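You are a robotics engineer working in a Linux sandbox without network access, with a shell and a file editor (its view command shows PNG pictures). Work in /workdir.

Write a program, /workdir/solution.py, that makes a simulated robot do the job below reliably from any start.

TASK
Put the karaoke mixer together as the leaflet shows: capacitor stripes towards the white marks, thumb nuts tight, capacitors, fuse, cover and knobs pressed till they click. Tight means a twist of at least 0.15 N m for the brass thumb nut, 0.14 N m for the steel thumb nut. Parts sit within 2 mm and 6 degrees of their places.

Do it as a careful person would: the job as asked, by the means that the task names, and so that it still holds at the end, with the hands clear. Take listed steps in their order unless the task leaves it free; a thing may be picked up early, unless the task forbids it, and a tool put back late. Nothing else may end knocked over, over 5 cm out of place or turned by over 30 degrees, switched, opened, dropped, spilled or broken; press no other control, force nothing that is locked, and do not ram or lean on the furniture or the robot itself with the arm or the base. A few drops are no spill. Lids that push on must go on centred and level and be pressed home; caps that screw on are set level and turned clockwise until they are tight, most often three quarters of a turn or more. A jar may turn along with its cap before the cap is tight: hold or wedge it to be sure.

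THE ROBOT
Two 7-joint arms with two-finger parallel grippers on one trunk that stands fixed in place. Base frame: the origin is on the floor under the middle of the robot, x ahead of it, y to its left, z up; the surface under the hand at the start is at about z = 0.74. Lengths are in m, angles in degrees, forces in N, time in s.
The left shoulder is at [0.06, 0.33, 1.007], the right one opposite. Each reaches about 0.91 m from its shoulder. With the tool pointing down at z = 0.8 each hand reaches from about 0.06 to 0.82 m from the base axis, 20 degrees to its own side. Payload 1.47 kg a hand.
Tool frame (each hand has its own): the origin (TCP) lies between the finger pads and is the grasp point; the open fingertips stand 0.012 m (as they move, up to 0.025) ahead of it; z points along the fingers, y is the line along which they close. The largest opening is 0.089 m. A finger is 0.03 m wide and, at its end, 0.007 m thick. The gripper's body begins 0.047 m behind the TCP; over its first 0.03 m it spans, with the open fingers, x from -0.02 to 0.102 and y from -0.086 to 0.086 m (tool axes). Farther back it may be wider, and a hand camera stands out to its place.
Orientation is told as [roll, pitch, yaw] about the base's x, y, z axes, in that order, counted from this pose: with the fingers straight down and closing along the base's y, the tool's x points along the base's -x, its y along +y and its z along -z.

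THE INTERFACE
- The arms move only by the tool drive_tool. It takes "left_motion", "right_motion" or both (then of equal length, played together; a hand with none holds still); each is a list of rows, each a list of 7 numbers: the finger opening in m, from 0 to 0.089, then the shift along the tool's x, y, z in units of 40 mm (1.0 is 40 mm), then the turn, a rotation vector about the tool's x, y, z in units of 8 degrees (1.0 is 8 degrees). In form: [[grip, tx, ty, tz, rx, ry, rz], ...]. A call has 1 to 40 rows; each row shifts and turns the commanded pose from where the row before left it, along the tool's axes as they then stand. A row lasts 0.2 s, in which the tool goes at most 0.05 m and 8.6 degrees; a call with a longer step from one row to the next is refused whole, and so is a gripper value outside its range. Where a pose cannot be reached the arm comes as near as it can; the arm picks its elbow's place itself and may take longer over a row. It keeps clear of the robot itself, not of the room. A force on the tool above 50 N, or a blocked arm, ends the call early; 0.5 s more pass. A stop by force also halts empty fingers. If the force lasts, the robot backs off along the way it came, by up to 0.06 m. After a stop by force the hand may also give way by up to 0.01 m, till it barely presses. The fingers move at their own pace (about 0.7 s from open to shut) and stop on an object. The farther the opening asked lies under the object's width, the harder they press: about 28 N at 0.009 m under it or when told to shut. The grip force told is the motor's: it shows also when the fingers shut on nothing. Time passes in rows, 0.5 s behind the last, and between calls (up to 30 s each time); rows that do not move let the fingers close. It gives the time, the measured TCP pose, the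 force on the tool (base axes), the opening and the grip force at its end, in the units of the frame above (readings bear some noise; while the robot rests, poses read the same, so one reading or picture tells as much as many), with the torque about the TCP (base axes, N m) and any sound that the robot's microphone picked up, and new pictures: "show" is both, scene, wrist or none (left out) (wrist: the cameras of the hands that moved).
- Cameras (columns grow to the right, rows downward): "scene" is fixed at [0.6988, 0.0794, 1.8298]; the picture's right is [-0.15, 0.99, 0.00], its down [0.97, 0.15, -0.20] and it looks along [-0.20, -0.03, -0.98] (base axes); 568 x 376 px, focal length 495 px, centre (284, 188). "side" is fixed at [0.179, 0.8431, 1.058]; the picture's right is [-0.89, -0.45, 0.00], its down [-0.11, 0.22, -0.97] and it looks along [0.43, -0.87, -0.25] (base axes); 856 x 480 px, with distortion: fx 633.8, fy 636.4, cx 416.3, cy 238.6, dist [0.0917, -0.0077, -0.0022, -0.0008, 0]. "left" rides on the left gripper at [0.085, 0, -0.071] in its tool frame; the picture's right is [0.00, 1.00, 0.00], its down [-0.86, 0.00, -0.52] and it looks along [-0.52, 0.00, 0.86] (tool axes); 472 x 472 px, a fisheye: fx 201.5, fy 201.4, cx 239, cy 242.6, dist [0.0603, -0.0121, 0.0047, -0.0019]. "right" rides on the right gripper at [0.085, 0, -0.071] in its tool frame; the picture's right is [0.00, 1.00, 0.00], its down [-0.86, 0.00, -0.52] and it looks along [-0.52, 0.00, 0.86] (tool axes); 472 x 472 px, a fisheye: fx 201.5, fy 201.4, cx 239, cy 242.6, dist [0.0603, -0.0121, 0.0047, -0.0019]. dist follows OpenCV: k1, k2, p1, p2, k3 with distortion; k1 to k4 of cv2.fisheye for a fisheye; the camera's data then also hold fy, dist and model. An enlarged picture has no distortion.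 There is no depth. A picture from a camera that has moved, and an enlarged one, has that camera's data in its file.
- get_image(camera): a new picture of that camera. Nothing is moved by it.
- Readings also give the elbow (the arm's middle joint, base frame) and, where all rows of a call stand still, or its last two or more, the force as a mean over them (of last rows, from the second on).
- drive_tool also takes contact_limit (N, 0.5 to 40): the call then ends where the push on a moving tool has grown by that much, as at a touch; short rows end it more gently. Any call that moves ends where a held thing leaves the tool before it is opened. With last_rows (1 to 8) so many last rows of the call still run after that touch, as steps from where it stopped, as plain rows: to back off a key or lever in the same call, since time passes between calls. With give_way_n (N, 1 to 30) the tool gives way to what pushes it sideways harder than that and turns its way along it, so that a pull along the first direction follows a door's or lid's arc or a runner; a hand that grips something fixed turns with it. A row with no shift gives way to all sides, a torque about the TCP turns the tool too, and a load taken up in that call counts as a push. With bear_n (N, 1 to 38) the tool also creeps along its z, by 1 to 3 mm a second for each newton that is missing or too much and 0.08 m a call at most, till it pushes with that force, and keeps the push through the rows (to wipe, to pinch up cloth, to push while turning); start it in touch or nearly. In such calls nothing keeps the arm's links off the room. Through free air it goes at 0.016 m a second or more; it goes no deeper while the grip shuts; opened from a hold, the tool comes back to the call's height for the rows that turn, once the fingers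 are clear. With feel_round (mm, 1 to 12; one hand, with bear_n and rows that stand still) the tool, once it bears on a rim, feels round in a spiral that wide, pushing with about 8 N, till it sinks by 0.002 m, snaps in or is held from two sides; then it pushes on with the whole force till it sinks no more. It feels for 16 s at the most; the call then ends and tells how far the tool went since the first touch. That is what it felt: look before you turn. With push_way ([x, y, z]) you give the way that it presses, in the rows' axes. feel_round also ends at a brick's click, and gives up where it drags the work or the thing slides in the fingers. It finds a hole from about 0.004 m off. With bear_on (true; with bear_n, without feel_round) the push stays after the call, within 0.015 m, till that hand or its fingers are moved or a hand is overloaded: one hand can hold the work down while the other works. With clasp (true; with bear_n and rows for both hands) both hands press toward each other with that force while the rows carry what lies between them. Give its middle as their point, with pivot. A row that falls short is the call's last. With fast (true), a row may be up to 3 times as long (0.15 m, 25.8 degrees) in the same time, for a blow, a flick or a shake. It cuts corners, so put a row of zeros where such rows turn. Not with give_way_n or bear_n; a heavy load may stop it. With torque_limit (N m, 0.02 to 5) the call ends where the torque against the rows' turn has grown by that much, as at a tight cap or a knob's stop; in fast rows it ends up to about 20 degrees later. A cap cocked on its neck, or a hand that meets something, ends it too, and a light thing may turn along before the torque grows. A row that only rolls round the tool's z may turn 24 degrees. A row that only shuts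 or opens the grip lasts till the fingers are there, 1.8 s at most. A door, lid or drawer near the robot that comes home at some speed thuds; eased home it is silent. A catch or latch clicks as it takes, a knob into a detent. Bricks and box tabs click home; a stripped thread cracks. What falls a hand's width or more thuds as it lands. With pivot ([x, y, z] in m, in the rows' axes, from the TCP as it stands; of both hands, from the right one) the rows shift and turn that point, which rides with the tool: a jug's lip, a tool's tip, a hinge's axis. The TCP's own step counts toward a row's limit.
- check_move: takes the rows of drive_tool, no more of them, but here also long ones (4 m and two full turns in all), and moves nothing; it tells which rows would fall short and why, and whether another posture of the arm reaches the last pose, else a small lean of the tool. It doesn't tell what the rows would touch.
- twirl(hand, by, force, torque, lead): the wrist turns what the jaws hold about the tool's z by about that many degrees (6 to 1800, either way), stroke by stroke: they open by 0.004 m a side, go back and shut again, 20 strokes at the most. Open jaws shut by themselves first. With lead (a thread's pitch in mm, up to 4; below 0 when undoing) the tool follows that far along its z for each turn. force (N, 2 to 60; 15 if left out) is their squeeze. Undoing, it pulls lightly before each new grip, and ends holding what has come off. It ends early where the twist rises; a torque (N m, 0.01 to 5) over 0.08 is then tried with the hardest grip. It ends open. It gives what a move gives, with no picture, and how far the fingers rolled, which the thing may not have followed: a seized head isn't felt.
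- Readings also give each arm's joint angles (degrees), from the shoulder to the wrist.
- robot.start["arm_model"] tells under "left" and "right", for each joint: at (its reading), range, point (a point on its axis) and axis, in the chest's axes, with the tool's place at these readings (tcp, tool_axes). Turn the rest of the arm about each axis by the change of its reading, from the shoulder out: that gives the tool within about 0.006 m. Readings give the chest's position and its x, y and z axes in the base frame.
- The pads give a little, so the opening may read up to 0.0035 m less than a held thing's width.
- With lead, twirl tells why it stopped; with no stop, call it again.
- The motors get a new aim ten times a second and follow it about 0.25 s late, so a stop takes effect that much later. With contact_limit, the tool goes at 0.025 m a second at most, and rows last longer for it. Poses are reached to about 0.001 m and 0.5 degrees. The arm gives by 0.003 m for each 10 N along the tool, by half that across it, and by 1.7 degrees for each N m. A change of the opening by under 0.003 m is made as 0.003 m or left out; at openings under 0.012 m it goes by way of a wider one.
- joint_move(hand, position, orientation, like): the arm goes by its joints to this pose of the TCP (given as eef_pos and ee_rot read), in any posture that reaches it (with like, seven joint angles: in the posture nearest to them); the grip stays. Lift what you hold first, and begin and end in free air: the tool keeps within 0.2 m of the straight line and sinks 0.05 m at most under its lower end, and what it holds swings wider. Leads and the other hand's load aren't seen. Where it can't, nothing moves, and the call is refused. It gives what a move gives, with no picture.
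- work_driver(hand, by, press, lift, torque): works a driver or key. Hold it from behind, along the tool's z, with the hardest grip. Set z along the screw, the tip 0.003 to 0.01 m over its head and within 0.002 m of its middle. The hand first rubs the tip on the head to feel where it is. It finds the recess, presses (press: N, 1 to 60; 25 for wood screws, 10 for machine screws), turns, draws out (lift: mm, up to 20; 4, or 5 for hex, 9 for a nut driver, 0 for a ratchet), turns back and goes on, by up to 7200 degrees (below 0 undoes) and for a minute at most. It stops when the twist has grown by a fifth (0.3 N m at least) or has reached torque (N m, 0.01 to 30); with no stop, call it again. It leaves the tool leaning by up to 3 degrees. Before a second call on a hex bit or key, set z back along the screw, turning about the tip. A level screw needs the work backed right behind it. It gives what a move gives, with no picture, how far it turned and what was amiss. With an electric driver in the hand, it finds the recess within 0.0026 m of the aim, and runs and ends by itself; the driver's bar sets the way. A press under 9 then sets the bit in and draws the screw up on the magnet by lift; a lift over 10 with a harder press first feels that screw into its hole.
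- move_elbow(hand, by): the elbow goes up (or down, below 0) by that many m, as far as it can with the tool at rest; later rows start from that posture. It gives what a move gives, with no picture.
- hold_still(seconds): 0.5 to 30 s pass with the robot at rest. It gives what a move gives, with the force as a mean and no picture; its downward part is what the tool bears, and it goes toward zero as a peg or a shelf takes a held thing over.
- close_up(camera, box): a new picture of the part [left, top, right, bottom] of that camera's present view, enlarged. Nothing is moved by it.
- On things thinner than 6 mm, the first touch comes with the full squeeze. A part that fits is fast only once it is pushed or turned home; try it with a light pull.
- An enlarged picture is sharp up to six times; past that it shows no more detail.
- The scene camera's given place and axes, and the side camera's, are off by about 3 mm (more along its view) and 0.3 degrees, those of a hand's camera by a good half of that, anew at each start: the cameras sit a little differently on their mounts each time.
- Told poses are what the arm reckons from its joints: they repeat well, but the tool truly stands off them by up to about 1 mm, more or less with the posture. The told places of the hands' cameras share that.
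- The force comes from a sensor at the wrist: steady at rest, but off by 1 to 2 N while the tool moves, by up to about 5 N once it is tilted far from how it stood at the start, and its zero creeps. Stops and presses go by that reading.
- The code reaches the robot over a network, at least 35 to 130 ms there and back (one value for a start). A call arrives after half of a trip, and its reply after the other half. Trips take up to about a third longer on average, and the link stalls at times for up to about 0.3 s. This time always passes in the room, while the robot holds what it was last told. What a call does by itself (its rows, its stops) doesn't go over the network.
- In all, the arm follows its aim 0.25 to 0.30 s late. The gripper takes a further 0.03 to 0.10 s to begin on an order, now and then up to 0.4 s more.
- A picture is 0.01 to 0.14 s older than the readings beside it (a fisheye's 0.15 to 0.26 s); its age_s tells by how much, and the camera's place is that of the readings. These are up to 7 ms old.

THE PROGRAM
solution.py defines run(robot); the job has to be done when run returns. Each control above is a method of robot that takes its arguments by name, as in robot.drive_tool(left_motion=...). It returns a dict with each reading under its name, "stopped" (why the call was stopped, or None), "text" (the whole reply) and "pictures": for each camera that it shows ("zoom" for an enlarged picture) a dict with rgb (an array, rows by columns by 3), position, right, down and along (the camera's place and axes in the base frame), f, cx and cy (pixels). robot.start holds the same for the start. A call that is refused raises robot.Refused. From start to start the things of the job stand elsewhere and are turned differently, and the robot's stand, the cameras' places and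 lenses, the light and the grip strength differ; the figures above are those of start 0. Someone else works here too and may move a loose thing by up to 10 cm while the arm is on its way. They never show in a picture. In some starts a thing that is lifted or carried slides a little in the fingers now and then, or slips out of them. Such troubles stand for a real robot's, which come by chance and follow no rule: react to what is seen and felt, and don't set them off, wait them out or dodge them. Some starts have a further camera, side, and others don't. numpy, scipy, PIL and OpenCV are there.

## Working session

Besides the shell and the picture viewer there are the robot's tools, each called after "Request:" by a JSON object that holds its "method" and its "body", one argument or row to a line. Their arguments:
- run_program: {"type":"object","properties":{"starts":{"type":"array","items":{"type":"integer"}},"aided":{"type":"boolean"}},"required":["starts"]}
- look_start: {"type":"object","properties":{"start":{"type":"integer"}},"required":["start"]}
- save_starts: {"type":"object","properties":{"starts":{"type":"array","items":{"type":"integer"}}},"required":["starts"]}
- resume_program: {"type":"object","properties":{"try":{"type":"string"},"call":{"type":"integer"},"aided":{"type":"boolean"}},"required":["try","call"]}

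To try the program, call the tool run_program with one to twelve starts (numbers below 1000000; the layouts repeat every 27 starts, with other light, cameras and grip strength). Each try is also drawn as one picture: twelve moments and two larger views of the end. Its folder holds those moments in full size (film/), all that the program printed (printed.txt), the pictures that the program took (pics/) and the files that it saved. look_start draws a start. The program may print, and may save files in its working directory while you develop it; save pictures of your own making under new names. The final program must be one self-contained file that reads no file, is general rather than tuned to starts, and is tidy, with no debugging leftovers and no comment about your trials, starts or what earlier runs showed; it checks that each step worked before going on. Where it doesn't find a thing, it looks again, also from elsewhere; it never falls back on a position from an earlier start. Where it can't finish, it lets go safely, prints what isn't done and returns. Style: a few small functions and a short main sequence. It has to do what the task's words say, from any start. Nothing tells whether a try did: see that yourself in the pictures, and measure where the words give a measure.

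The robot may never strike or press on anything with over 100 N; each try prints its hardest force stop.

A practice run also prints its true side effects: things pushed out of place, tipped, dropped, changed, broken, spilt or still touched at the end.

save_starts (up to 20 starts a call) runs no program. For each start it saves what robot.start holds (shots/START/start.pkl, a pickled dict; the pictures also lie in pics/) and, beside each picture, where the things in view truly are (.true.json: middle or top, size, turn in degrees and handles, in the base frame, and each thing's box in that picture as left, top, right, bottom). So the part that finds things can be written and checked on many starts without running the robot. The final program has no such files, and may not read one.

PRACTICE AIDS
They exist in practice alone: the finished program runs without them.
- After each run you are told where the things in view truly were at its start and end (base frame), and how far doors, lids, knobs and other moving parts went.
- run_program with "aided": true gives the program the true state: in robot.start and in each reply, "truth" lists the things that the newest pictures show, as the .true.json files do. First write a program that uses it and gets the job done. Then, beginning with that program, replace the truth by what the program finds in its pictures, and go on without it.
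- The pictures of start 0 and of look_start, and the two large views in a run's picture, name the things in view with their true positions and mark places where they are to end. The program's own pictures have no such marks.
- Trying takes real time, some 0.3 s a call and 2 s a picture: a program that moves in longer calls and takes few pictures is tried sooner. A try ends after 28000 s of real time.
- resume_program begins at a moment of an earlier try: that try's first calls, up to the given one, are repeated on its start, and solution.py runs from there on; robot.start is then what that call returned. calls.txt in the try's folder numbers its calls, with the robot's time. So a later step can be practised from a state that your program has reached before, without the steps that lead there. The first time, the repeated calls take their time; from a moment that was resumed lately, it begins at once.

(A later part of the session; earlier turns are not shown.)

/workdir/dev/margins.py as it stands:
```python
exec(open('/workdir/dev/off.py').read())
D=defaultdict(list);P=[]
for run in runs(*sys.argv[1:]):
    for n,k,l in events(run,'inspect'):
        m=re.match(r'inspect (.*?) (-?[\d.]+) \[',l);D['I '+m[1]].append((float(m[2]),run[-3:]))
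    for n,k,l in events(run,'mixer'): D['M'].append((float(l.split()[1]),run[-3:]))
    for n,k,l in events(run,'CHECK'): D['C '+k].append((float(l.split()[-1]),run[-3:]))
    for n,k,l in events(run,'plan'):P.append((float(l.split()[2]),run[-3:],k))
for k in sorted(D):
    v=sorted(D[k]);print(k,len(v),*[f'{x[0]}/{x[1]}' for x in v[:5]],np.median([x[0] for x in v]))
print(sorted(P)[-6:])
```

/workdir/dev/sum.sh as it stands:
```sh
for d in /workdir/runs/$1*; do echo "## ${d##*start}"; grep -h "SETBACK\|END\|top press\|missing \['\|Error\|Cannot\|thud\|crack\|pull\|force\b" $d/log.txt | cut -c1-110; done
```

View /workdir/pics/m.png

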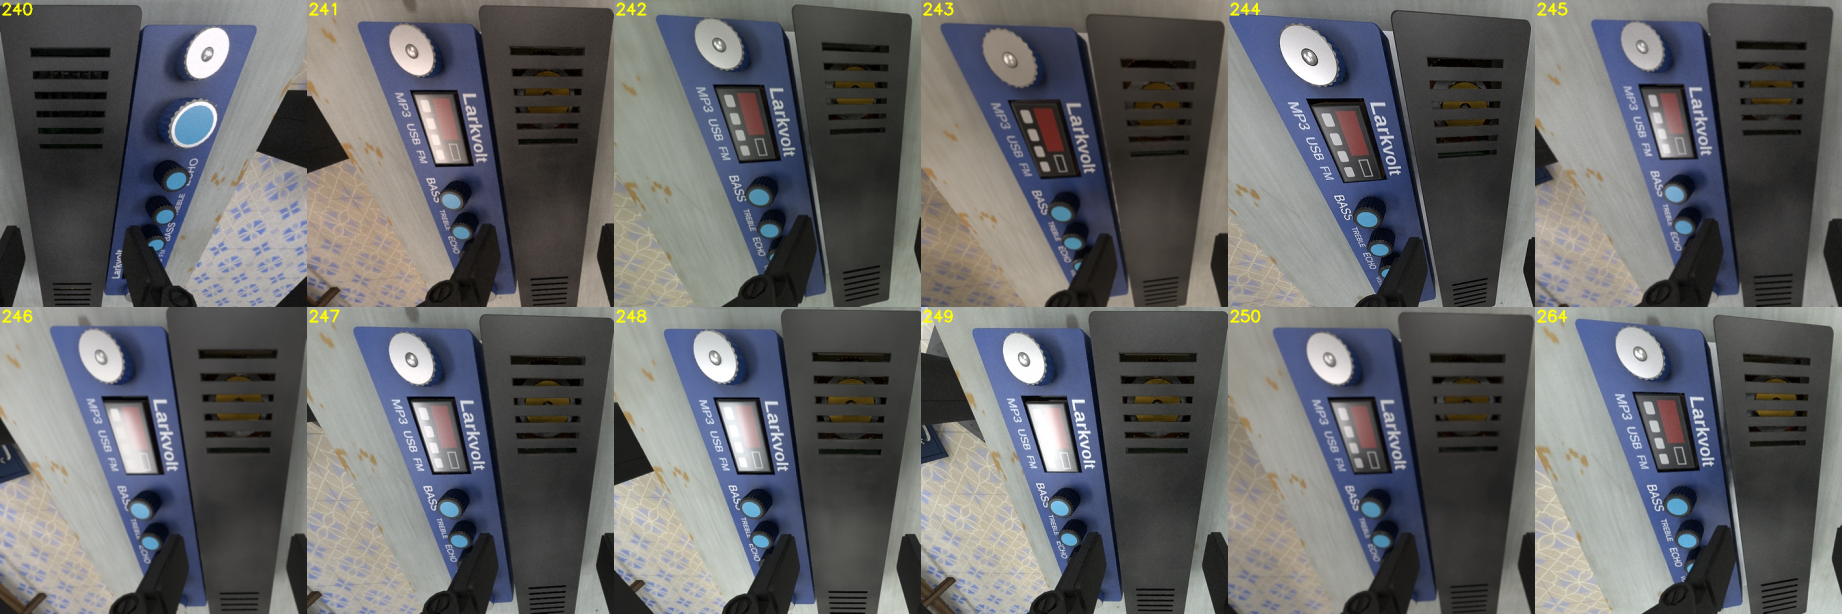

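Request:
{"method": "run_program", "body": {
  "starts": [251,252,253,254,255,256,257,258,259,260,261,265]
}}

```text
start 251: the program ran to its end; ended at 799 s after 335 calls; force stops 0; side effects: none; picture: runs/036_start251/film.png
truly, at the start (base frame, m): mixer chassis middle [0.623, 0.038, 0.764], turned -91.0 degrees; ring transformer middle [0.662, 0.4, 0.752], turned 92.0 degrees; clamp disc middle [0.795, 0.484, 0.743], turned 167.0 degrees; black heat sink middle [0.578, -0.165, 0.758], turned 150.0 degrees; brown tone board middle [0.542, 0.308, 0.754], turned -89.0 degrees; radio module middle [0.633, -0.234, 0.748], turned -125.0 degrees; blue face plate middle [0.74, 0.185, 0.753], turned -87.0 degrees; brass thumb nut middle [0.595, 0.205, 0.745], turned 5.0 degrees; blue capacitor middle [0.598, -0.353, 0.756], turned -30.0 degrees; blue capacitor middle [0.655, -0.313, 0.756], turned 102.0 degrees; red fuse middle [0.51, 0.036, 0.743], turned 123.0 degrees; steel thumb nut middle [0.641, 0.242, 0.745], turned 144.0 degrees; steel thumb nut middle [0.805, 0.268, 0.745], turned -62.0 degrees; black knob middle [0.531, -0.35, 0.748], turned -162.0 degrees; black knob middle [0.645, -0.146, 0.748], turned -158.0 degrees; black knob middle [0.596, -0.316, 0.748], turned -2.0 degrees
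truly, at the end (base frame, m): mixer chassis middle [0.623, 0.038, 0.764], turned -91.0 degrees; ring transformer middle [0.657, 0.118, 0.759], turned -149.0 degrees; clamp disc middle [0.658, 0.118, 0.774], turned 134.0 degrees; black heat sink middle [0.578, -0.165, 0.758], turned 150.0 degrees; brown tone board middle [0.542, 0.308, 0.754], turned -89.0 degrees; radio module middle [0.633, -0.234, 0.748], turned -125.0 degrees; blue face plate middle [0.74, 0.185, 0.753], turned -87.0 degrees; brass thumb nut middle [0.657, 0.118, 0.783], turned -14.0 degrees; blue capacitor middle [0.654, 0.062, 0.768], turned -67.0 degrees; blue capacitor middle [0.661, 0.315, 0.756], turned -94.0 degrees; red fuse middle [0.51, 0.036, 0.743], turned 123.0 degrees; steel thumb nut middle [0.641, 0.242, 0.745], turned 144.0 degrees; steel thumb nut middle [0.805, 0.268, 0.745], turned -62.0 degrees; black knob middle [0.531, -0.35, 0.748], turned -162.0 degrees; black knob middle [0.645, -0.146, 0.748], turned -158.0 degrees; black knob middle [0.596, -0.316, 0.748], turned -2.0 degrees

start 252: the program ran to its end; ended at 1262 s after 544 calls; force stops 0; side effects: none; picture: runs/036_start252/film.png
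truly, at the start (base frame, m): mixer chassis middle [0.696, -0.031, 0.764], turned -90.0 degrees; ring transformer middle [0.696, 0.188, 0.752], turned 11.0 degrees; clamp disc middle [0.83, 0.296, 0.743], turned 124.0 degrees; black heat sink middle [0.607, -0.239, 0.758], turned -161.0 degrees; brown tone board middle [0.622, 0.264, 0.754], turned -89.0 degrees; radio module middle [0.753, -0.4, 0.748], turned 137.0 degrees; blue face plate middle [0.81, 0.12, 0.753], turned -90.0 degrees; brass thumb nut middle [0.724, 0.396, 0.745], turned 135.0 degrees; blue capacitor middle [0.65, -0.353, 0.756], turned -61.0 degrees; blue capacitor middle [0.707, -0.187, 0.756], turned 134.0 degrees; red fuse middle [0.687, -0.284, 0.743], turned 73.0 degrees; steel thumb nut middle [0.565, 0.311, 0.745], turned -128.0 degrees; steel thumb nut middle [0.732, 0.453, 0.745], turned 64.0 degrees; black knob middle [0.694, -0.236, 0.748], turned 26.0 degrees; black knob middle [0.56, 0.088, 0.748], turned 59.0 degrees; black knob middle [0.598, -0.02, 0.748], turned -98.0 degrees
truly, at the end (base frame, m): mixer chassis middle [0.68, 0.012, 0.764], turned -82.0 degrees; ring transformer middle [0.702, 0.096, 0.759], turned 124.0 degrees; clamp disc middle [0.702, 0.096, 0.774], turned 102.0 degrees; black heat sink middle [0.725, -0.065, 0.769], turned -82.0 degrees; brown tone board middle [0.648, 0.006, 0.771], turned -82.0 degrees; radio module middle [0.639, 0.068, 0.766], turned -82.0 degrees; blue face plate middle [0.648, 0.007, 0.76], turned -82.0 degrees; brass thumb nut middle [0.702, 0.096, 0.783], turned 116.0 degrees; blue capacitor middle [0.709, 0.043, 0.768], turned -82.0 degrees; blue capacitor middle [0.714, 0.008, 0.767], turned -81.0 degrees; red fuse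 middle [0.719, -0.024, 0.764], turned 98.0 degrees; steel thumb nut middle [0.634, 0.107, 0.779], turned 164.0 degrees; steel thumb nut middle [0.662, -0.093, 0.779], turned -124.0 degrees; black knob middle [0.649, -0.001, 0.783], turned -14.0 degrees; black knob middle [0.653, -0.029, 0.783], turned 71.0 degrees; black knob middle [0.645, 0.026, 0.783], turned -124.0 degrees

start 253: the program ran to its end; ended at 1110 s after 487 calls; force stops 0; side effects: none; picture: runs/036_start253/film.png
truly, at the start (base frame, m): mixer chassis middle [0.574, -0.113, 0.764], turned -97.0 degrees; ring transformer middle [0.61, 0.062, 0.752], turned -68.0 degrees; clamp disc middle [0.695, 0.32, 0.743], turned -50.0 degrees; black heat sink middle [0.603, -0.519, 0.758], turned -14.0 degrees; brown tone board middle [0.493, 0.172, 0.754], turned -94.0 degrees; radio module middle [0.685, -0.507, 0.748], turned 30.0 degrees; blue face plate middle [0.7, 0.041, 0.753], turned -91.0 degrees; brass thumb nut middle [0.774, 0.163, 0.745], turned 145.0 degrees; blue capacitor middle [0.539, -0.308, 0.756], turned -110.0 degrees; blue capacitor middle [0.643, -0.306, 0.756], turned 94.0 degrees; red fuse middle [0.461, -0.062, 0.743], turned 77.0 degrees; steel thumb nut middle [0.579, 0.134, 0.745], turned 43.0 degrees; steel thumb nut middle [0.836, 0.123, 0.745], turned -77.0 degrees; black knob middle [0.637, -0.411, 0.748], turned -115.0 degrees; black knob middle [0.488, -0.3, 0.748], turned -57.0 degrees; black knob middle [0.579, -0.287, 0.748], turned -128.0 degrees
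truly, at the end (base frame, m): mixer chassis middle [0.573, -0.112, 0.764], turned -98.0 degrees; ring transformer middle [0.616, -0.037, 0.759], turned 29.0 degrees; clamp disc middle [0.616, -0.037, 0.774], turned -56.0 degrees; black heat sink middle [0.594, -0.198, 0.769], turned 82.0 degrees; brown tone board middle [0.539, -0.108, 0.771], turned -98.0 degrees; radio module middle [0.547, -0.046, 0.766], turned -98.0 degrees; blue face plate middle [0.54, -0.108, 0.76], turned -97.0 degrees; brass thumb nut middle [0.616, -0.036, 0.783], turned 100.0 degrees; blue capacitor middle [0.604, -0.125, 0.767], turned -97.0 degrees; blue capacitor middle [0.609, -0.091, 0.767], turned -98.0 degrees; red fuse middle [0.6, -0.157, 0.764], turned -97.0 degrees; steel thumb nut middle [0.526, -0.208, 0.779], turned -105.0 degrees; steel thumb nut middle [0.553, -0.008, 0.779], turned -122.0 degrees; black knob middle [0.542, -0.089, 0.783], turned -142.0 degrees; black knob middle [0.534, -0.144, 0.783], turned -49.0 degrees; black knob middle [0.538, -0.116, 0.783], turned -86.0 degrees

start 254: the program ran to its end; ended at 1108 s after 490 calls; force stops 0; side effects: none; picture: runs/036_start254/film.png
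truly, at the start (base frame, m): mixer chassis middle [0.487, -0.084, 0.764], turned -88.0 degrees; ring transformer middle [0.526, 0.159, 0.752], turned -20.0 degrees; clamp disc middle [0.797, 0.318, 0.743], turned 137.0 degrees; black heat sink middle [0.746, -0.401, 0.758], turned -142.0 degrees; brown tone board middle [0.445, 0.224, 0.754], turned 90.0 degrees; radio module middle [0.533, -0.354, 0.748], turned 87.0 degrees; blue face plate middle [0.667, 0.04, 0.753], turned -93.0 degrees; brass thumb nut middle [0.688, 0.391, 0.745], turned -143.0 degrees; blue capacitor middle [0.486, -0.406, 0.756], turned 158.0 degrees; blue capacitor middle [0.674, -0.438, 0.756], turned 28.0 degrees; red fuse middle [0.677, -0.373, 0.743], turned -139.0 degrees; steel thumb nut middle [0.775, 0.205, 0.745], turned 161.0 degrees; steel thumb nut middle [0.539, 0.09, 0.745], turned 145.0 degrees; black knob middle [0.701, -0.311, 0.748], turned 162.0 degrees; black knob middle [0.523, -0.449, 0.748], turned -130.0 degrees; black knob middle [0.567, -0.259, 0.748], turned 63.0 degrees
truly, at the end (base frame, m): mixer chassis middle [0.487, -0.084, 0.764], turned -88.0 degrees; ring transformer middle [0.517, -0.002, 0.759], turned 71.0 degrees; clamp disc middle [0.517, -0.002, 0.774], turned -100.0 degrees; black heat sink middle [0.522, -0.166, 0.769], turned 92.0 degrees; brown tone board middle [0.453, -0.085, 0.771], turned -88.0 degrees; radio module middle [0.451, -0.023, 0.766], turned -87.0 degrees; blue face plate middle [0.453, -0.085, 0.76], turned -88.0 degrees; brass thumb nut middle [0.517, -0.002, 0.783], turned -177.0 degrees; blue capacitor middle [0.52, -0.091, 0.767], turned -89.0 degrees; blue capacitor middle [0.519, -0.057, 0.767], turned -87.0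 degrees; red fuse middle [0.521, -0.124, 0.764], turned 92.0 degrees; steel thumb nut middle [0.457, -0.187, 0.779], turned -69.0 degrees; steel thumb nut middle [0.45, 0.015, 0.779], turned 125.0 degrees; black knob middle [0.452, -0.065, 0.783], turned -46.0 degrees; black knob middle [0.453, -0.093, 0.783], turned -101.0 degrees; black knob middle [0.454, -0.121, 0.783], turned 158.0 degrees

start 255: the program ran to its end; ended at 1215 s after 558 calls; force stops 0; side effects: none; picture: runs/036_start255/film.png
truly, at the start (base frame, m): mixer chassis middle [0.635, -0.103, 0.764], turned -96.0 degrees; ring transformer middle [0.637, 0.074, 0.752], turned 88.0 degrees; clamp disc middle [0.576, 0.203, 0.743], turned -46.0 degrees; black heat sink middle [0.738, -0.41, 0.758], turned 170.0 degrees; brown tone board middle [0.788, 0.312, 0.754], turned 92.0 degrees; radio module middle [0.519, -0.118, 0.748], turned 168.0 degrees; blue face plate middle [0.777, 0.064, 0.753], turned -90.0 degrees; brass thumb nut middle [0.63, 0.317, 0.745], turned -29.0 degrees; blue capacitor middle [0.535, -0.311, 0.756], turned 113.0 degrees; blue capacitor middle [0.661, -0.39, 0.756], turned -112.0 degrees; red fuse middle [0.734, -0.361, 0.743], turned -73.0 degrees; steel thumb nut middle [0.587, 0.147, 0.745], turned 83.0 degrees; steel thumb nut middle [0.534, 0.067, 0.745], turned -107.0 degrees; black knob middle [0.524, -0.219, 0.748], turned 120.0 degrees; black knob middle [0.59, -0.474, 0.748], turned 162.0 degrees; black knob middle [0.698, -0.296, 0.748], turned -114.0 degrees
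truly, at the end (base frame, m): mixer chassis middle [0.635, -0.103, 0.764], turned -96.0 degrees; ring transformer middle [0.676, -0.025, 0.759], turned 83.0 degrees; clamp disc middle [0.676, -0.025, 0.774], turned 7.0 degrees; black heat sink middle [0.66, -0.188, 0.769], turned -96.0 degrees; brown tone board middle [0.601, -0.1, 0.771], turned -96.0 degrees; radio module middle [0.607, -0.038, 0.766], turned -96.0 degrees; blue face plate middle [0.602, -0.1, 0.76], turned -95.0 degrees; brass thumb nut middle [0.676, -0.026, 0.783], turned -153.0 degrees; blue capacitor middle [0.667, -0.114, 0.767], turned -96.0 degrees; blue capacitor middle [0.67, -0.08, 0.767], turned -96.0 degrees; red fuse middle [0.664, -0.147, 0.764], turned 84.0 degrees; steel thumb nut middle [0.592, -0.2, 0.779], turned 15.0 degrees; steel thumb nut middle [0.612, 0.001, 0.779], turned -148.0 degrees; black knob middle [0.598, -0.136, 0.783], turned 111.0 degrees; black knob middle [0.603, -0.08, 0.783], turned 138.0 degrees; black knob middle [0.601, -0.108, 0.783], turned -29.0 degrees

start 256: the program ran to its end; ended at 1038 s after 461 calls; force stops 0; side effects: none; picture: runs/036_start256/film.png
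truly, at the start (base frame, m): mixer chassis middle [0.541, 0.006, 0.764], turned -86.0 degrees; ring transformer middle [0.751, 0.29, 0.752], turned -71.0 degrees; clamp disc middle [0.554, 0.184, 0.743], turned -176.0 degrees; black heat sink middle [0.655, -0.376, 0.758], turned 125.0 degrees; brown tone board middle [0.506, 0.337, 0.754], turned -59.0 degrees; radio module middle [0.429, -0.053, 0.748], turned -10.0 degrees; blue face plate middle [0.66, 0.12, 0.753], turned -90.0 degrees; brass thumb nut middle [0.629, 0.308, 0.745], turned 0.0 degrees; blue capacitor middle [0.578, -0.148, 0.756], turned 67.0 degrees; blue capacitor middle [0.688, -0.427, 0.756], turned 115.0 degrees; red fuse middle [0.543, -0.314, 0.743], turned 133.0 degrees; steel thumb nut middle [0.495, 0.172, 0.745], turned 56.0 degrees; steel thumb nut middle [0.421, 0.13, 0.745], turned 71.0 degrees; black knob middle [0.509, -0.188, 0.748], turned 135.0 degrees; black knob middle [0.51, -0.24, 0.748], turned -26.0 degrees; black knob middle [0.605, -0.308, 0.748], turned 101.0 degrees
truly, at the end (base frame, m): mixer chassis middle [0.541, 0.007, 0.764], turned -86.0 degrees; ring transformer middle [0.568, 0.089, 0.759], turned 38.0 degrees; clamp disc middle [0.568, 0.089, 0.774], turned -172.0 degrees; black heat sink middle [0.579, -0.072, 0.769], turned 94.0 degrees; brown tone board middle [0.507, 0.004, 0.771], turned -86.0 degrees; radio module middle [0.503, 0.066, 0.766], turned -87.0 degrees; blue face plate middle [0.508, 0.004, 0.76], turned -86.0 degrees; brass thumb nut middle [0.568, 0.09, 0.783], turned -20.0 degrees; blue capacitor middle [0.574, 0.001, 0.767], turned -86.0 degrees; blue capacitor middle [0.572, 0.035, 0.767], turned -86.0 degrees; red fuse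 middle [0.577, -0.032, 0.764], turned 94.0 degrees; steel thumb nut middle [0.515, -0.096, 0.779], turned 8.0 degrees; steel thumb nut middle [0.501, 0.105, 0.779], turned 39.0 degrees; black knob middle [0.508, -0.004, 0.783], turned 165.0 degrees; black knob middle [0.51, -0.032, 0.783], turned -19.0 degrees; black knob middle [0.506, 0.024, 0.783], turned 147.0 degrees

start 257: the program ran to its end; ended at 1311 s after 571 calls; force stops 0; side effects: none; picture: runs/036_start257/film.png
truly, at the start (base frame, m): mixer chassis middle [0.595, -0.115, 0.764], turned 110.0 degrees; ring transformer middle [0.663, 0.057, 0.752], turned -93.0 degrees; clamp disc middle [0.655, 0.165, 0.743], turned -90.0 degrees; black heat sink middle [0.713, -0.454, 0.758], turned -180.0 degrees; brown tone board middle [0.538, 0.207, 0.754], turned -93.0 degrees; radio module middle [0.57, -0.412, 0.748], turned -68.0 degrees; blue face plate middle [0.748, 0.155, 0.753], turned -83.0 degrees; brass thumb nut middle [0.84, 0.231, 0.745], turned -151.0 degrees; blue capacitor middle [0.629, -0.383, 0.756], turned -86.0 degrees; blue capacitor middle [0.608, -0.322, 0.756], turned 71.0 degrees; red fuse middle [0.698, -0.513, 0.743], turned 145.0 degrees; steel thumb nut middle [0.904, 0.194, 0.745], turned 166.0 degrees; steel thumb nut middle [0.681, 0.306, 0.745], turned -34.0 degrees; black knob middle [0.646, -0.292, 0.748], turned 89.0 degrees; black knob middle [0.511, -0.395, 0.748], turned 12.0 degrees; black knob middle [0.746, -0.021, 0.748], turned -94.0 degrees
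truly, at the end (base frame, m): mixer chassis middle [0.595, -0.116, 0.764], turned 110.0 degrees; ring transformer middle [0.592, -0.203, 0.759], turned -133.0 degrees; clamp disc middle [0.592, -0.203, 0.774], turned -113.0 degrees; black heat sink middle [0.536, -0.05, 0.769], turned -69.0 degrees; brown tone board middle [0.626, -0.105, 0.771], turned 110.0 degrees; radio module middle [0.647, -0.162, 0.766], turned 110.0 degrees; blue face plate middle [0.626, -0.105, 0.76], turned 110.0 degrees; brass thumb nut middle [0.592, -0.203, 0.783], turned 73.0 degrees; blue capacitor middle [0.573, -0.151, 0.767], turned 111.0 degrees; blue capacitor middle [0.561, -0.12, 0.767], turned 109.0 degrees; red fuse middle [0.55, -0.088, 0.764], turned -70.0 degrees; steel thumb nut middle [0.661, -0.199, 0.779], turned 55.0 degrees; steel thumb nut middle [0.591, -0.01, 0.779], turned 47.0 degrees; black knob middle [0.613, -0.071, 0.783], turned 90.0 degrees; black knob middle [0.623, -0.097, 0.783], turned -75.0 degrees; black knob middle [0.632, -0.123, 0.783], turned -100.0 degrees

start 258: the program ran to its end; ended at 1056 s after 470 calls; force stops 0; side effects: none; picture: runs/036_start258/film.png
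truly, at the start (base frame, m): mixer chassis middle [0.575, 0.03, 0.764], turned -90.0 degrees; ring transformer middle [0.707, 0.454, 0.752], turned 112.0 degrees; clamp disc middle [0.79, 0.42, 0.743], turned 68.0 degrees; black heat sink middle [0.626, -0.293, 0.758], turned 167.0 degrees; brown tone board middle [0.503, 0.307, 0.754], turned -89.0 degrees; radio module middle [0.51, -0.179, 0.748], turned 179.0 degrees; blue face plate middle [0.701, 0.202, 0.753], turned -88.0 degrees; brass thumb nut middle [0.625, 0.312, 0.745], turned -39.0 degrees; blue capacitor middle [0.595, -0.199, 0.756], turned 21.0 degrees; blue capacitor middle [0.502, -0.124, 0.756], turned 52.0 degrees; red fuse middle [0.475, -0.354, 0.743], turned 100.0 degrees; steel thumb nut middle [0.482, 0.144, 0.745], turned -94.0 degrees; steel thumb nut middle [0.602, 0.247, 0.745], turned 114.0 degrees; black knob middle [0.637, -0.36, 0.748], turned -152.0 degrees; black knob middle [0.471, -0.021, 0.748], turned 37.0 degrees; black knob middle [0.575, -0.158, 0.748], turned -130.0 degrees
truly, at the end (base frame, m): mixer chassis middle [0.575, 0.03, 0.764], turned -90.0 degrees; ring transformer middle [0.608, 0.111, 0.759], turned 83.0 degrees; clamp disc middle [0.608, 0.111, 0.774], turned 36.0 degrees; black heat sink middle [0.609, -0.051, 0.769], turned -90.0 degrees; brown tone board middle [0.541, 0.03, 0.771], turned -90.0 degrees; radio module middle [0.541, 0.092, 0.766], turned -90.0 degrees; blue face plate middle [0.543, 0.03, 0.76], turned -90.0 degrees; brass thumb nut middle [0.608, 0.111, 0.783], turned -46.0 degrees; blue capacitor middle [0.608, 0.056, 0.767], turned -90.0 degrees; blue capacitor middle [0.608, 0.022, 0.767], turned -90.0 degrees; red fuse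 middle [0.608, -0.011, 0.764], turned 90.0 degrees; steel thumb nut middle [0.542, 0.131, 0.779], turned -107.0 degrees; steel thumb nut middle [0.542, -0.071, 0.779], turned 66.0 degrees; black knob middle [0.541, -0.006, 0.783], turned -66.0 degrees; black knob middle [0.541, 0.05, 0.783], turned 2.0 degrees; black knob middle [0.541, 0.022, 0.783], turned -105.0 degrees

start 259: the program ran to its end; ended at 1198 s after 543 calls; force stops 0; side effects: none; picture: runs/036_start259/film.png
truly, at the start (base frame, m): mixer chassis middle [0.569, -0.117, 0.764], turned -90.0 degrees; ring transformer middle [0.617, 0.168, 0.752], turned 56.0 degrees; clamp disc middle [0.717, 0.179, 0.743], turned -9.0 degrees; black heat sink middle [0.549, -0.307, 0.758], turned 83.0 degrees; brown tone board middle [0.519, 0.182, 0.754], turned -89.0 degrees; radio module middle [0.568, -0.395, 0.748], turned -96.0 degrees; blue face plate middle [0.71, 0.02, 0.753], turned -90.0 degrees; brass thumb nut middle [0.611, 0.256, 0.745], turned -83.0 degrees; blue capacitor middle [0.584, 0.073, 0.756], turned -128.0 degrees; blue capacitor middle [0.476, -0.16, 0.756], turned 11.0 degrees; red fuse middle [0.579, -0.262, 0.743], turned 10.0 degrees; steel thumb nut middle [0.651, 0.091, 0.745], turned 117.0 degrees; steel thumb nut middle [0.609, 0.033, 0.745], turned -172.0 degrees; black knob middle [0.565, -0.459, 0.748], turned -138.0 degrees; black knob middle [0.468, -0.199, 0.748], turned -51.0 degrees; black knob middle [0.728, -0.411, 0.748], turned 104.0 degrees
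truly, at the end (base frame, m): mixer chassis middle [0.568, -0.118, 0.764], turned -90.0 degrees; ring transformer middle [0.601, -0.037, 0.759], turned 161.0 degrees; clamp disc middle [0.602, -0.036, 0.774], turned -13.0 degrees; black heat sink middle [0.602, -0.199, 0.769], turned 90.0 degrees; brown tone board middle [0.535, -0.118, 0.771], turned -90.0 degrees; radio module middle [0.536, -0.056, 0.766], turned -90.0 degrees; blue face plate middle [0.536, -0.118, 0.76], turned -90.0 degrees; brass thumb nut middle [0.601, -0.037, 0.783], turned -112.0 degrees; blue capacitor middle [0.601, -0.126, 0.767], turned -90.0 degrees; blue capacitor middle [0.601, -0.092, 0.767], turned -90.0 degrees; red fuse middle [0.602, -0.159, 0.764], turned 90.0 degrees; steel thumb nut middle [0.535, -0.219, 0.779], turned 88.0 degrees; steel thumb nut middle [0.535, -0.017, 0.779], turned 169.0 degrees; black knob middle [0.535, -0.154, 0.783], turned 39.0 degrees; black knob middle [0.536, -0.098, 0.783], turned -56.0 degrees; black knob middle [0.535, -0.126, 0.783], turned 154.0 degrees

start 260: the program ran to its end; ended at 1390 s after 607 calls; force stops 0; side effects: none; picture: runs/036_start260/film.png
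truly, at the start (base frame, m): mixer chassis middle [0.525, -0.07, 0.764], turned -90.0 degrees; ring transformer middle [0.569, 0.102, 0.752], turned -135.0 degrees; clamp disc middle [0.415, 0.044, 0.743], turned 146.0 degrees; black heat sink middle [0.65, -0.403, 0.758], turned 96.0 degrees; brown tone board middle [0.445, 0.23, 0.754], turned -87.0 degrees; radio module middle [0.558, -0.412, 0.748], turned 117.0 degrees; blue face plate middle [0.66, 0.07, 0.753], turned -90.0 degrees; brass thumb nut middle [0.522, 0.186, 0.745], turned 155.0 degrees; blue capacitor middle [0.525, -0.255, 0.756], turned 109.0 degrees; blue capacitor middle [0.595, -0.251, 0.756], turned -25.0 degrees; red fuse middle [0.717, -0.367, 0.743], turned 141.0 degrees; steel thumb nut middle [0.56, 0.307, 0.745], turned -136.0 degrees; steel thumb nut middle [0.631, 0.262, 0.745], turned 65.0 degrees; black knob middle [0.578, -0.315, 0.748], turned 145.0 degrees; black knob middle [0.431, -0.437, 0.748], turned -3.0 degrees; black knob middle [0.418, -0.204, 0.748], turned -163.0 degrees
truly, at the end (base frame, m): mixer chassis middle [0.521, -0.07, 0.764], turned -90.0 degrees; ring transformer middle [0.555, 0.011, 0.759], turned -30.0 degrees; clamp disc middle [0.554, 0.011, 0.774], turned 147.0 degrees; black heat sink middle [0.554, -0.151, 0.769], turned 90.0 degrees; brown tone board middle [0.487, -0.07, 0.771], turned -90.0 degrees; radio module middle [0.487, -0.008, 0.766], turned -90.0 degrees; blue face plate middle [0.488, -0.069, 0.76], turned -90.0 degrees; brass thumb nut middle [0.554, 0.011, 0.783], turned 137.0 degrees; blue capacitor middle [0.554, -0.078, 0.767], turned -91.0 degrees; blue capacitor middle [0.554, -0.044, 0.767], turned -90.0 degrees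; red fuse middle [0.554, -0.111, 0.764], turned 90.0 degrees; steel thumb nut middle [0.488, -0.171, 0.779], turned 117.0 degrees; steel thumb nut middle [0.488, 0.031, 0.779], turned 63.0 degrees; black knob middle [0.487, -0.106, 0.783], turned 149.0 degrees; black knob middle [0.487, -0.078, 0.783], turned -29.0 degrees; black knob middle [0.487, -0.05, 0.783], turned 171.0 degrees

start 261: the program ran to its end; ended at 1086 s after 493 calls; force stops 0; side effects: none; picture: runs/036_start261/film.png
truly, at the start (base frame, m): mixer chassis middle [0.592, -0.038, 0.764], turned -90.0 degrees; ring transformer middle [0.543, 0.163, 0.752], turned -158.0 degrees; clamp disc middle [0.705, 0.347, 0.743], turned -97.0 degrees; black heat sink middle [0.516, -0.248, 0.758], turned 101.0 degrees; brown tone board middle [0.537, 0.337, 0.754], turned 81.0 degrees; radio module middle [0.581, -0.332, 0.748], turned -178.0 degrees; blue face plate middle [0.71, 0.07, 0.753], turned -90.0 degrees; brass thumb nut middle [0.684, 0.272, 0.745], turned 95.0 degrees; blue capacitor middle [0.689, -0.417, 0.756], turned 83.0 degrees; blue capacitor middle [0.516, -0.435, 0.756], turned -74.0 degrees; red fuse middle [0.846, -0.312, 0.743], turned 54.0 degrees; steel thumb nut middle [0.476, 0.183, 0.745], turned -92.0 degrees; steel thumb nut middle [0.474, 0.097, 0.745], turned 38.0 degrees; black knob middle [0.49, -0.062, 0.748], turned -55.0 degrees; black knob middle [0.652, -0.413, 0.748], turned -103.0 degrees; black knob middle [0.64, -0.196, 0.748], turned 65.0 degrees
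truly, at the end (base frame, m): mixer chassis middle [0.592, -0.038, 0.764], turned -90.0 degrees; ring transformer middle [0.625, 0.043, 0.759], turned -52.0 degrees; clamp disc middle [0.624, 0.043, 0.774], turned -97.0 degrees; black heat sink middle [0.626, -0.12, 0.769], turned 90.0 degrees; brown tone board middle [0.558, -0.038, 0.771], turned -90.0 degrees; radio module middle [0.558, 0.024, 0.766], turned -90.0 degrees; blue face plate middle [0.559, -0.039, 0.76], turned -90.0 degrees; brass thumb nut middle [0.624, 0.043, 0.783], turned 73.0 degrees; blue capacitor middle [0.625, -0.012, 0.767], turned -91.0 degrees; blue capacitor middle [0.625, -0.046, 0.767], turned -90.0 degrees; red fuse middle [0.626, -0.079, 0.764], turned 90.0 degrees; steel thumb nut middle [0.559, -0.139, 0.779], turned -143.0 degrees; steel thumb nut middle [0.558, 0.063, 0.779], turned -23.0 degrees; black knob middle [0.558, -0.018, 0.783], turned -88.0 degrees; black knob middle [0.558, -0.046, 0.783], turned -69.0 degrees; black knob middle [0.558, -0.074, 0.783], turned -147.0 degrees

start 265: the program ran to its end; ended at 1302 s after 565 calls; force stops 0; side effects: none; picture: runs/036_start265/film.png
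truly, at the start (base frame, m): mixer chassis middle [0.683, 0.048, 0.764], turned -90.0 degrees; ring transformer middle [0.872, 0.343, 0.752], turned 147.0 degrees; clamp disc middle [0.566, 0.125, 0.743], turned 16.0 degrees; black heat sink middle [0.854, -0.346, 0.758], turned 104.0 degrees; brown tone board middle [0.621, 0.294, 0.754], turned -90.0 degrees; radio module middle [0.716, -0.188, 0.748], turned 7.0 degrees; blue face plate middle [0.81, 0.145, 0.753], turned -91.0 degrees; brass thumb nut middle [0.678, 0.468, 0.745], turned 136.0 degrees; blue capacitor middle [0.661, -0.23, 0.756], turned 115.0 degrees; blue capacitor middle [0.586, -0.313, 0.756], turned 90.0 degrees; red fuse middle [0.566, 0.061, 0.743], turned -80.0 degrees; steel thumb nut middle [0.767, 0.36, 0.745], turned -57.0 degrees; steel thumb nut middle [0.555, 0.338, 0.745], turned 154.0 degrees; black knob middle [0.573, -0.045, 0.748], turned -62.0 degrees; black knob middle [0.75, -0.108, 0.748], turned -180.0 degrees; black knob middle [0.763, -0.355, 0.748], turned 40.0 degrees
truly, at the end (base frame, m): mixer chassis middle [0.682, 0.048, 0.764], turned -89.0 degrees; ring transformer middle [0.714, 0.13, 0.759], turned 133.0 degrees; clamp disc middle [0.714, 0.13, 0.774], turned 18.0 degrees; black heat sink middle [0.716, -0.033, 0.769], turned 91.0 degrees; brown tone board middle [0.648, 0.048, 0.771], turned -89.0 degrees; radio module middle [0.647, 0.11, 0.766], turned -89.0 degrees; blue face plate middle [0.649, 0.048, 0.76], turned -89.0 degrees; brass thumb nut middle [0.714, 0.13, 0.783], turned 124.0 degrees; blue capacitor middle [0.715, 0.075, 0.767], turned -90.0 degrees; blue capacitor middle [0.715, 0.041, 0.767], turned -89.0 degrees; red fuse middle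 [0.716, 0.008, 0.764], turned 90.0 degrees; steel thumb nut middle [0.648, 0.149, 0.779], turned -91.0 degrees; steel thumb nut middle [0.65, -0.053, 0.779], turned 122.0 degrees; black knob middle [0.648, 0.068, 0.783], turned 129.0 degrees; black knob middle [0.648, 0.04, 0.783], turned -89.0 degrees; black knob middle [0.649, 0.012, 0.783], turned 119.0 degrees
```

```bash
cd /workdir; sh dev/sum.sh 036; python3 dev/margins.py 036 | grep -v '^C [bcfhrt]'
```

```text
## 251
[157 354] SETBACK it is not to be seen at its seat
[169 398] SETBACK the capacitor is not where it was seen
[184 451] SETBACK the capacitor is not where it was seen
[197 508] SETBACK the fingers met something on the way down
[204 524] SETBACK the fingers met something on the way down
[222 557] SETBACK the capacitor is not where it was seen
[234 608] SETBACK the right hand did not get to its place
[251 640] SETBACK the right hand did not get to its place
[268 672] SETBACK the right hand did not get to its place
[285 708] SETBACK the right hand did not get to its place
[304 744] SETBACK the right hand did not get to its place
[327 780] SETBACK the left hand did not get to its place
Cannot go on: the left hand did not get to its place
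[328 782] SETBACK the left hand did not get to its place
[335 799] END 14
## 252
[46 74] pull [-14.  42.   0.] 4.235011182859206
[50 83] pulled [-0.5  0.5 -0.4] [-2.5, -0.2, -0.3]
[544 1262] END 0
## 253
[487 1110] END 0
## 254
[410 1005] top press 1 0.4995733328712504
[490 1108] END 0
## 255
[71 109] SETBACK the fingers did not close on it
[80 124] SETBACK the clamp disc is not where it was seen
[257 526] SETBACK the tone board left the fingers
[359 680] SETBACK it has slid in the fingers
[558 1215] END 0
## 256
[461 1038] END 0
## 257
[219 470] SETBACK the heat sink left the fingers
[259 553] SETBACK the fingers did not close on it
[272 577] SETBACK the tone board is not where it was seen
[311 632] SETBACK it has slid in the fingers
[571 1311] END 0
## 258
[470 1056] END 0
## 259
[266 521] SETBACK it has slid in the fingers
[501 1119] SETBACK the cover left the fingers
[543 1198] END 0
## 260
[249 523] SETBACK it does not go into its seat
[266 550] SETBACK the tone board left the fingers
[298 622] SETBACK the tone board is not where it was seen
[381 763] SETBACK the steel thumb nut left the fingers
[506 1231] SETBACK the black knob left the fingers
[607 1390] END 0
## 261
[438 1015] SETBACK its place stays unclear
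[493 1086] END 0
## 265
[444 1113] SETBACK it has slid in the fingers
[565 1302] END 0
C silver knob 11 0.56/261 0.63/252 0.64/253 0.64/265 0.66/255 0.66
C steel thumb nut 22 0.39/253 0.41/257 0.41/261 0.42/259 0.43/258 0.49
I black knob 45 0.7/260 0.74/255 0.75/254 0.75/254 0.75/255 0.78
I brass thumb nut 15 0.67/257 0.69/260 0.71/259 0.74/255 0.77/253 0.79
I capacitor 39 0.3/251 0.42/251 0.45/251 0.46/251 0.51/251 0.76
I chassis 2 0.64/252 0.68/252 0.66
I clamp disc 16 0.07/255 0.75/254 0.79/252 0.84/255 0.85/252 0.85
I cover 13 0.69/252 0.73/260 0.74/265 0.76/259 0.76/261 0.78
I face plate 13 0.83/255 0.85/254 0.86/252 0.86/252 0.89/258 0.9
I fuse 17 0.82/255 0.84/256 0.85/261 0.87/265 0.89/252 0.89
I heat sink 13 0.73/255 0.75/254 0.75/265 0.77/258 0.81/252 0.84
I radio module 14 0.55/258 0.58/265 0.62/253 0.65/257 0.72/255 0.81
I silver knob 11 0.71/255 0.73/261 0.74/257 0.74/265 0.75/252 0.75
I steel thumb nut 31 0.57/253 0.69/261 0.71/256 0.73/258 0.73/259 0.76
I tone board 17 0.13/260 0.21/257 0.79/260 0.8/253 0.81/259 0.82
I transformer 13 0.68/252 0.68/253 0.69/257 0.69/259 0.7/260 0.71
M 385 0.45/252 0.48/252 0.48/255 0.49/252 0.49/252 0.61
[(70.3, '251', 'capacitor'), (74.1, '251', 'capacitor'), (74.8, '251', 'capacitor'), (78.9, '251', 'capacitor'), (80.0, '251', 'capacitor'), (85.3, '251', 'capacitor')]
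```

```bash
cd /workdir && cat dev/rng.sh; sh dev/rng.sh 036_start251 100 235 | cut -c1-170 | grep -v elbow; echo; grep -A32 '===== capacitor' runs/036_start252/log.txt | cut -c1-150 | grep -v elbow | head -44
```

```text
# rng.sh run a b [filter-out]
grep -v "elbow\|found\|${4:-@@@}" /workdir/runs/$1/log.txt | awk -F'[[ ]' -v a=$2 -v b=$3 '($2>=a&&$2<=b)' | sed 's/  */ /g; s/\[ /[/g; s/ \]/]/g; s/-0\. /0 /g; s/\. / /g; s/\.\]/]/g; s/^\[\([0-9]*\) [0-9]*\]/\1/' | cut -c1-130
102 in hand 0 [-0.1 0 0] [0 0 0] 0.79 22.9
102 mixer 0.68 [0.3 -0.2 0] 0.0
104 lowered [-0.3 0.4 6]
104 SUNK 0 [-0.3 0.4 6]
105 > twirl fingers rolled: 720.0|strokes: 5
105 twirled [0.9 -0.2 4.1] -16.0 164.0 18.099999999999994 35.2
107 > twirl fingers rolled: 720.0|strokes: 5
107 twirled [0.6 -0.2 0.1] -16.0 164.0 20.30000000000001 35.2
109 > twirl fingers rolled: 720.0|strokes: 5
109 twirled [0.8 -0.2 0.8] -16.0 164.0 20.900000000000006 35.2
111 > twirl fingers rolled: 10.0|strokes: 2|stopped: the twist at the wrist rose to the torque asked for
111 twirled [1 -0.5 1] 144.0 164.0 166.6 35.2
117 mixer 0.68 [0 0.2 -0] 0.1
117 CHECK brass thumb nut 0 [0 0 0.3] [0 0 0] 0.67
117 ===== capacitor 
117 plan right 5.9 direct yaw -60 -121 lean [6.9 4] 27
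122 inspect capacitor 0.74 [0.2 0.2 -0] -1.0
122 plan right 5.5 direct yaw -61 -121 lean [7 3.9] 27
124 at pick [-0.2 -0.4 -0.3]
125 gripped 17.6 18
127 at grip 0 [0.7 0 0] [0.1 0 -1] 0.65 17.6
132 in hand 0 [0.8 0 -0] [-3.3 0 23.8] 0.41 17.6
132 mixer 0.62 [0 -0.1 -0] -0.5
134 lowered [0.5 0.7 9.7]
134 before [656.8 62.1 800.8] [0.2, 0.8, 0.8]
135 > drive_tool heard: snap
135 bore 26 {} [656.2 62 788.8] [-1.4, 0.1, 23.7]
136 eased [656.5 62.2 789] [4.6, 4.2, 2.3]
136 SUNK 1 [0.2 0.8 -2.1]
143 mixer 0.63 [0.2 -0.1 -0] -0.0
143 CHECK capacitor 0 [0 0 0.3] [0 0 26] 0.7
148 mixer 0.74 [-0.5 1.8 -0] 0.5
148 CHECK capacitor 0 [-0.1 0 0.4] [0 0 26] 0.66
157 SETBACK it is not to be seen at its seat
157 ===== capacitor 
157 plan left 36.6 (array([660., 315., 749]), 0) yaw 89 180 lean [-4 0] 41
160 inspect capacitor 0.3 [1.3 2.5 -0] -2.7
169 SETBACK the capacitor is not where it was seen
169 ===== capacitor 
169 plan right 2.0 (array([520., 140., 740]), 1) yaw -140 -135 lean [20.2 -2.9] 27
174 inspect capacitor 0.42 [1.3 -1.4 -0] -1.9
184 SETBACK the capacitor is not where it was seen
184 ===== capacitor 
184 plan right 85.3 (array([520., 105., 749]), 0) yaw -95 -180 lean [47.8 -4] 41
188 inspect capacitor 0.55 [0.3 -5.5 0] 3.9
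188 plan left 78.9 (array([660., 315., 749]), 0) yaw 89 180 lean [-30 0.5] 41
192 inspect capacitor 0.58 [-0.6 0.4 -0] 0.5
192 plan left 80.0 (array([660., 315., 749]), 0) yaw 90 180 lean [-1 0] 41
195 inspect capacitor 0.46 [-0.1 -5.1 0] 2.6
195 plan left 70.3 (array([660., 315., 749]), 0) yaw 92 180 lean [-1 -0] 41
197 at pick [0.6 -0.7 -3.6]
197 SETBACK the fingers met something on the way down
199 ===== capacitor 
199 plan left 74.1 (array([660., 350., 749]), 0) yaw -88 180 lean [-1 -0] 41
202 inspect capacitor 0.51 [-0.4 -5.3 -0] -3.7
202 plan left 69.6 (array([660., 350., 749]), 0) yaw -92 -180 lean [-8 0.2] 41
204 at pick [-0.5 -0.2 -3.4]
204 SETBACK the fingers met something on the way down
206 ===== capacitor 
206 plan right 74.8 (array([695., -245., 749]), 0) yaw -92 150 lean [22 -0.6] 41
211 inspect capacitor 0.45 [1 -4.5 -0] 1.5
222 SETBACK the capacitor is not where it was seen
222 ===== capacitor 
222 plan right 6.4 direct yaw 72 -121 lean [-7.6 2.5] 27
226 inspect capacitor 0.73 [-0.2 1.7 -0] -0.0
226 plan right 5.4 direct yaw 72 -121 lean [-7.6 2.5] 27
228 at pick [0.2 0.4 0.5]
229 gripped 17.6 18
231 at grip 0 [0.4 0 0] [0 0 0] 0.61 17.6
234 SETBACK the right hand did not get to its place

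[146 364] ===== capacitor 
[146 364] plan right 28.1 (array([555.,  35., 740.]), 1) yaw -46 -135 lean [0. 0.] 27
[151 378] inspect capacitor 0.76 [ 0.1  2.1 -0. ] 1.0
[151 378] plan right 28.3 (array([555.,  35., 740.]), 1) yaw -45 -135 lean [-0.  0.] 27
[153 393] at pick [ 0.5  0.4 -0.3]
[154 394] gripped 18.0 18
[157 405] lowered [ 0.6 -0.5  9.9]
[159 407] plan left 5.2 direct yaw 60 128 lean [-6.9  4. ] 27
[163 416] inspect capacitor 0.78 [ 1.6  0.6 -0. ] -1.0
[163 416] plan left 4.7 direct yaw 59 128 lean [-6.9  4.1] 27
[165 419] at pick [ 0.2  0.5 -0.4]
[166 420] gripped 17.7 18
[168 422] at grip 0 [-0. -0. -0.] [-0.1 -0.   1. ] 0.69 17.7
[173 428] in hand 0 [ 0. -0. -0.] [-0. -0. -0.] 0.56 17.7
[173 428] mixer 0.66 [ 0.1 -0.2  0. ] 0.0
[175 432] lowered [0.4 0.5 5.7]
[175 432] before [710.4  42.2 798.9] [-0.2, -0.1, 1.2]
[176 434]    > drive_tool heard: snap
[176 434] bore 26 {} [710.4  41.8 790.6] [-6.0, 1.8, 26.2]
[177 436] eased [710.6  41.7 790.9] [4.2, -3.2, 2.0]
[177 436] SUNK 1 [ 0.6  0.  -2.3]
[183 441] mixer 0.64 [0.1 0.7 0. ] 0.1
[183 441] CHECK capacitor 0 [ 0.   0.1 -0.2] [-0.  0. -0.] 0.72
[183 441] ===== capacitor 
[183 441] plan right 21.8 direct yaw 59 -157 lean [-6.9  4.1] 27
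[188 455] inspect capacitor 0.7 [-0.4  0.5 -0. ] 0.0
[188 455] plan right 20.8 direct yaw 59 -157 lean [-6.9  4.1] 27
[190 459] at pick [0.  0.1 0.4]
[191 460] gripped 17.7 18
[193 461] at grip 0 [0.2 0.  0. ] [ 0. -0. -0.] 0.59 17.7
[198 471] in hand 0 [ 0.1 -0.   0. ] [ 0. -0. -0.] 0.48 17.7
[198 471] mixer 0.54 [ 0.9 -1.9 -0. ] 0.2
[200 474] lowered [0.5 0.4 7.9]
[200 474] before [715.3   8.1 798. ] [1.4, 0.4, 1.3]
[201 477]    > drive_tool heard: snap
[201 477] bore 26 {} [715.2   8.  789.1] [0.8, -0.1, 23.9]
[202 478] eased [715.5   8.1 789.3] [6.6, 2.7, 3.1]
[202 478] SUNK 1 [ 0.7  0.4 -0.8]
[208 483] mixer 0.59 [-0.2  0.2 -0. ] -0.0
[208 483] CHECK capacitor 0 [-0.   0.   0.3] [ 0. -0.  1.] 0.71
[208 483] ===== fuse 
[208 483] plan right 38.1 (array([ 660. , -175. ,  742.8]), 0) yaw 163 -120 lean [-0.  0.] 29
[211 490] inspect fuse 0.89 [ 0.5  1.8 -0. ] -0.3
[211 490] plan right 37.2 (array([ 660. , -175. ,  742.8]), 0) yaw 162 -120 lean [0. 0.] 29
```

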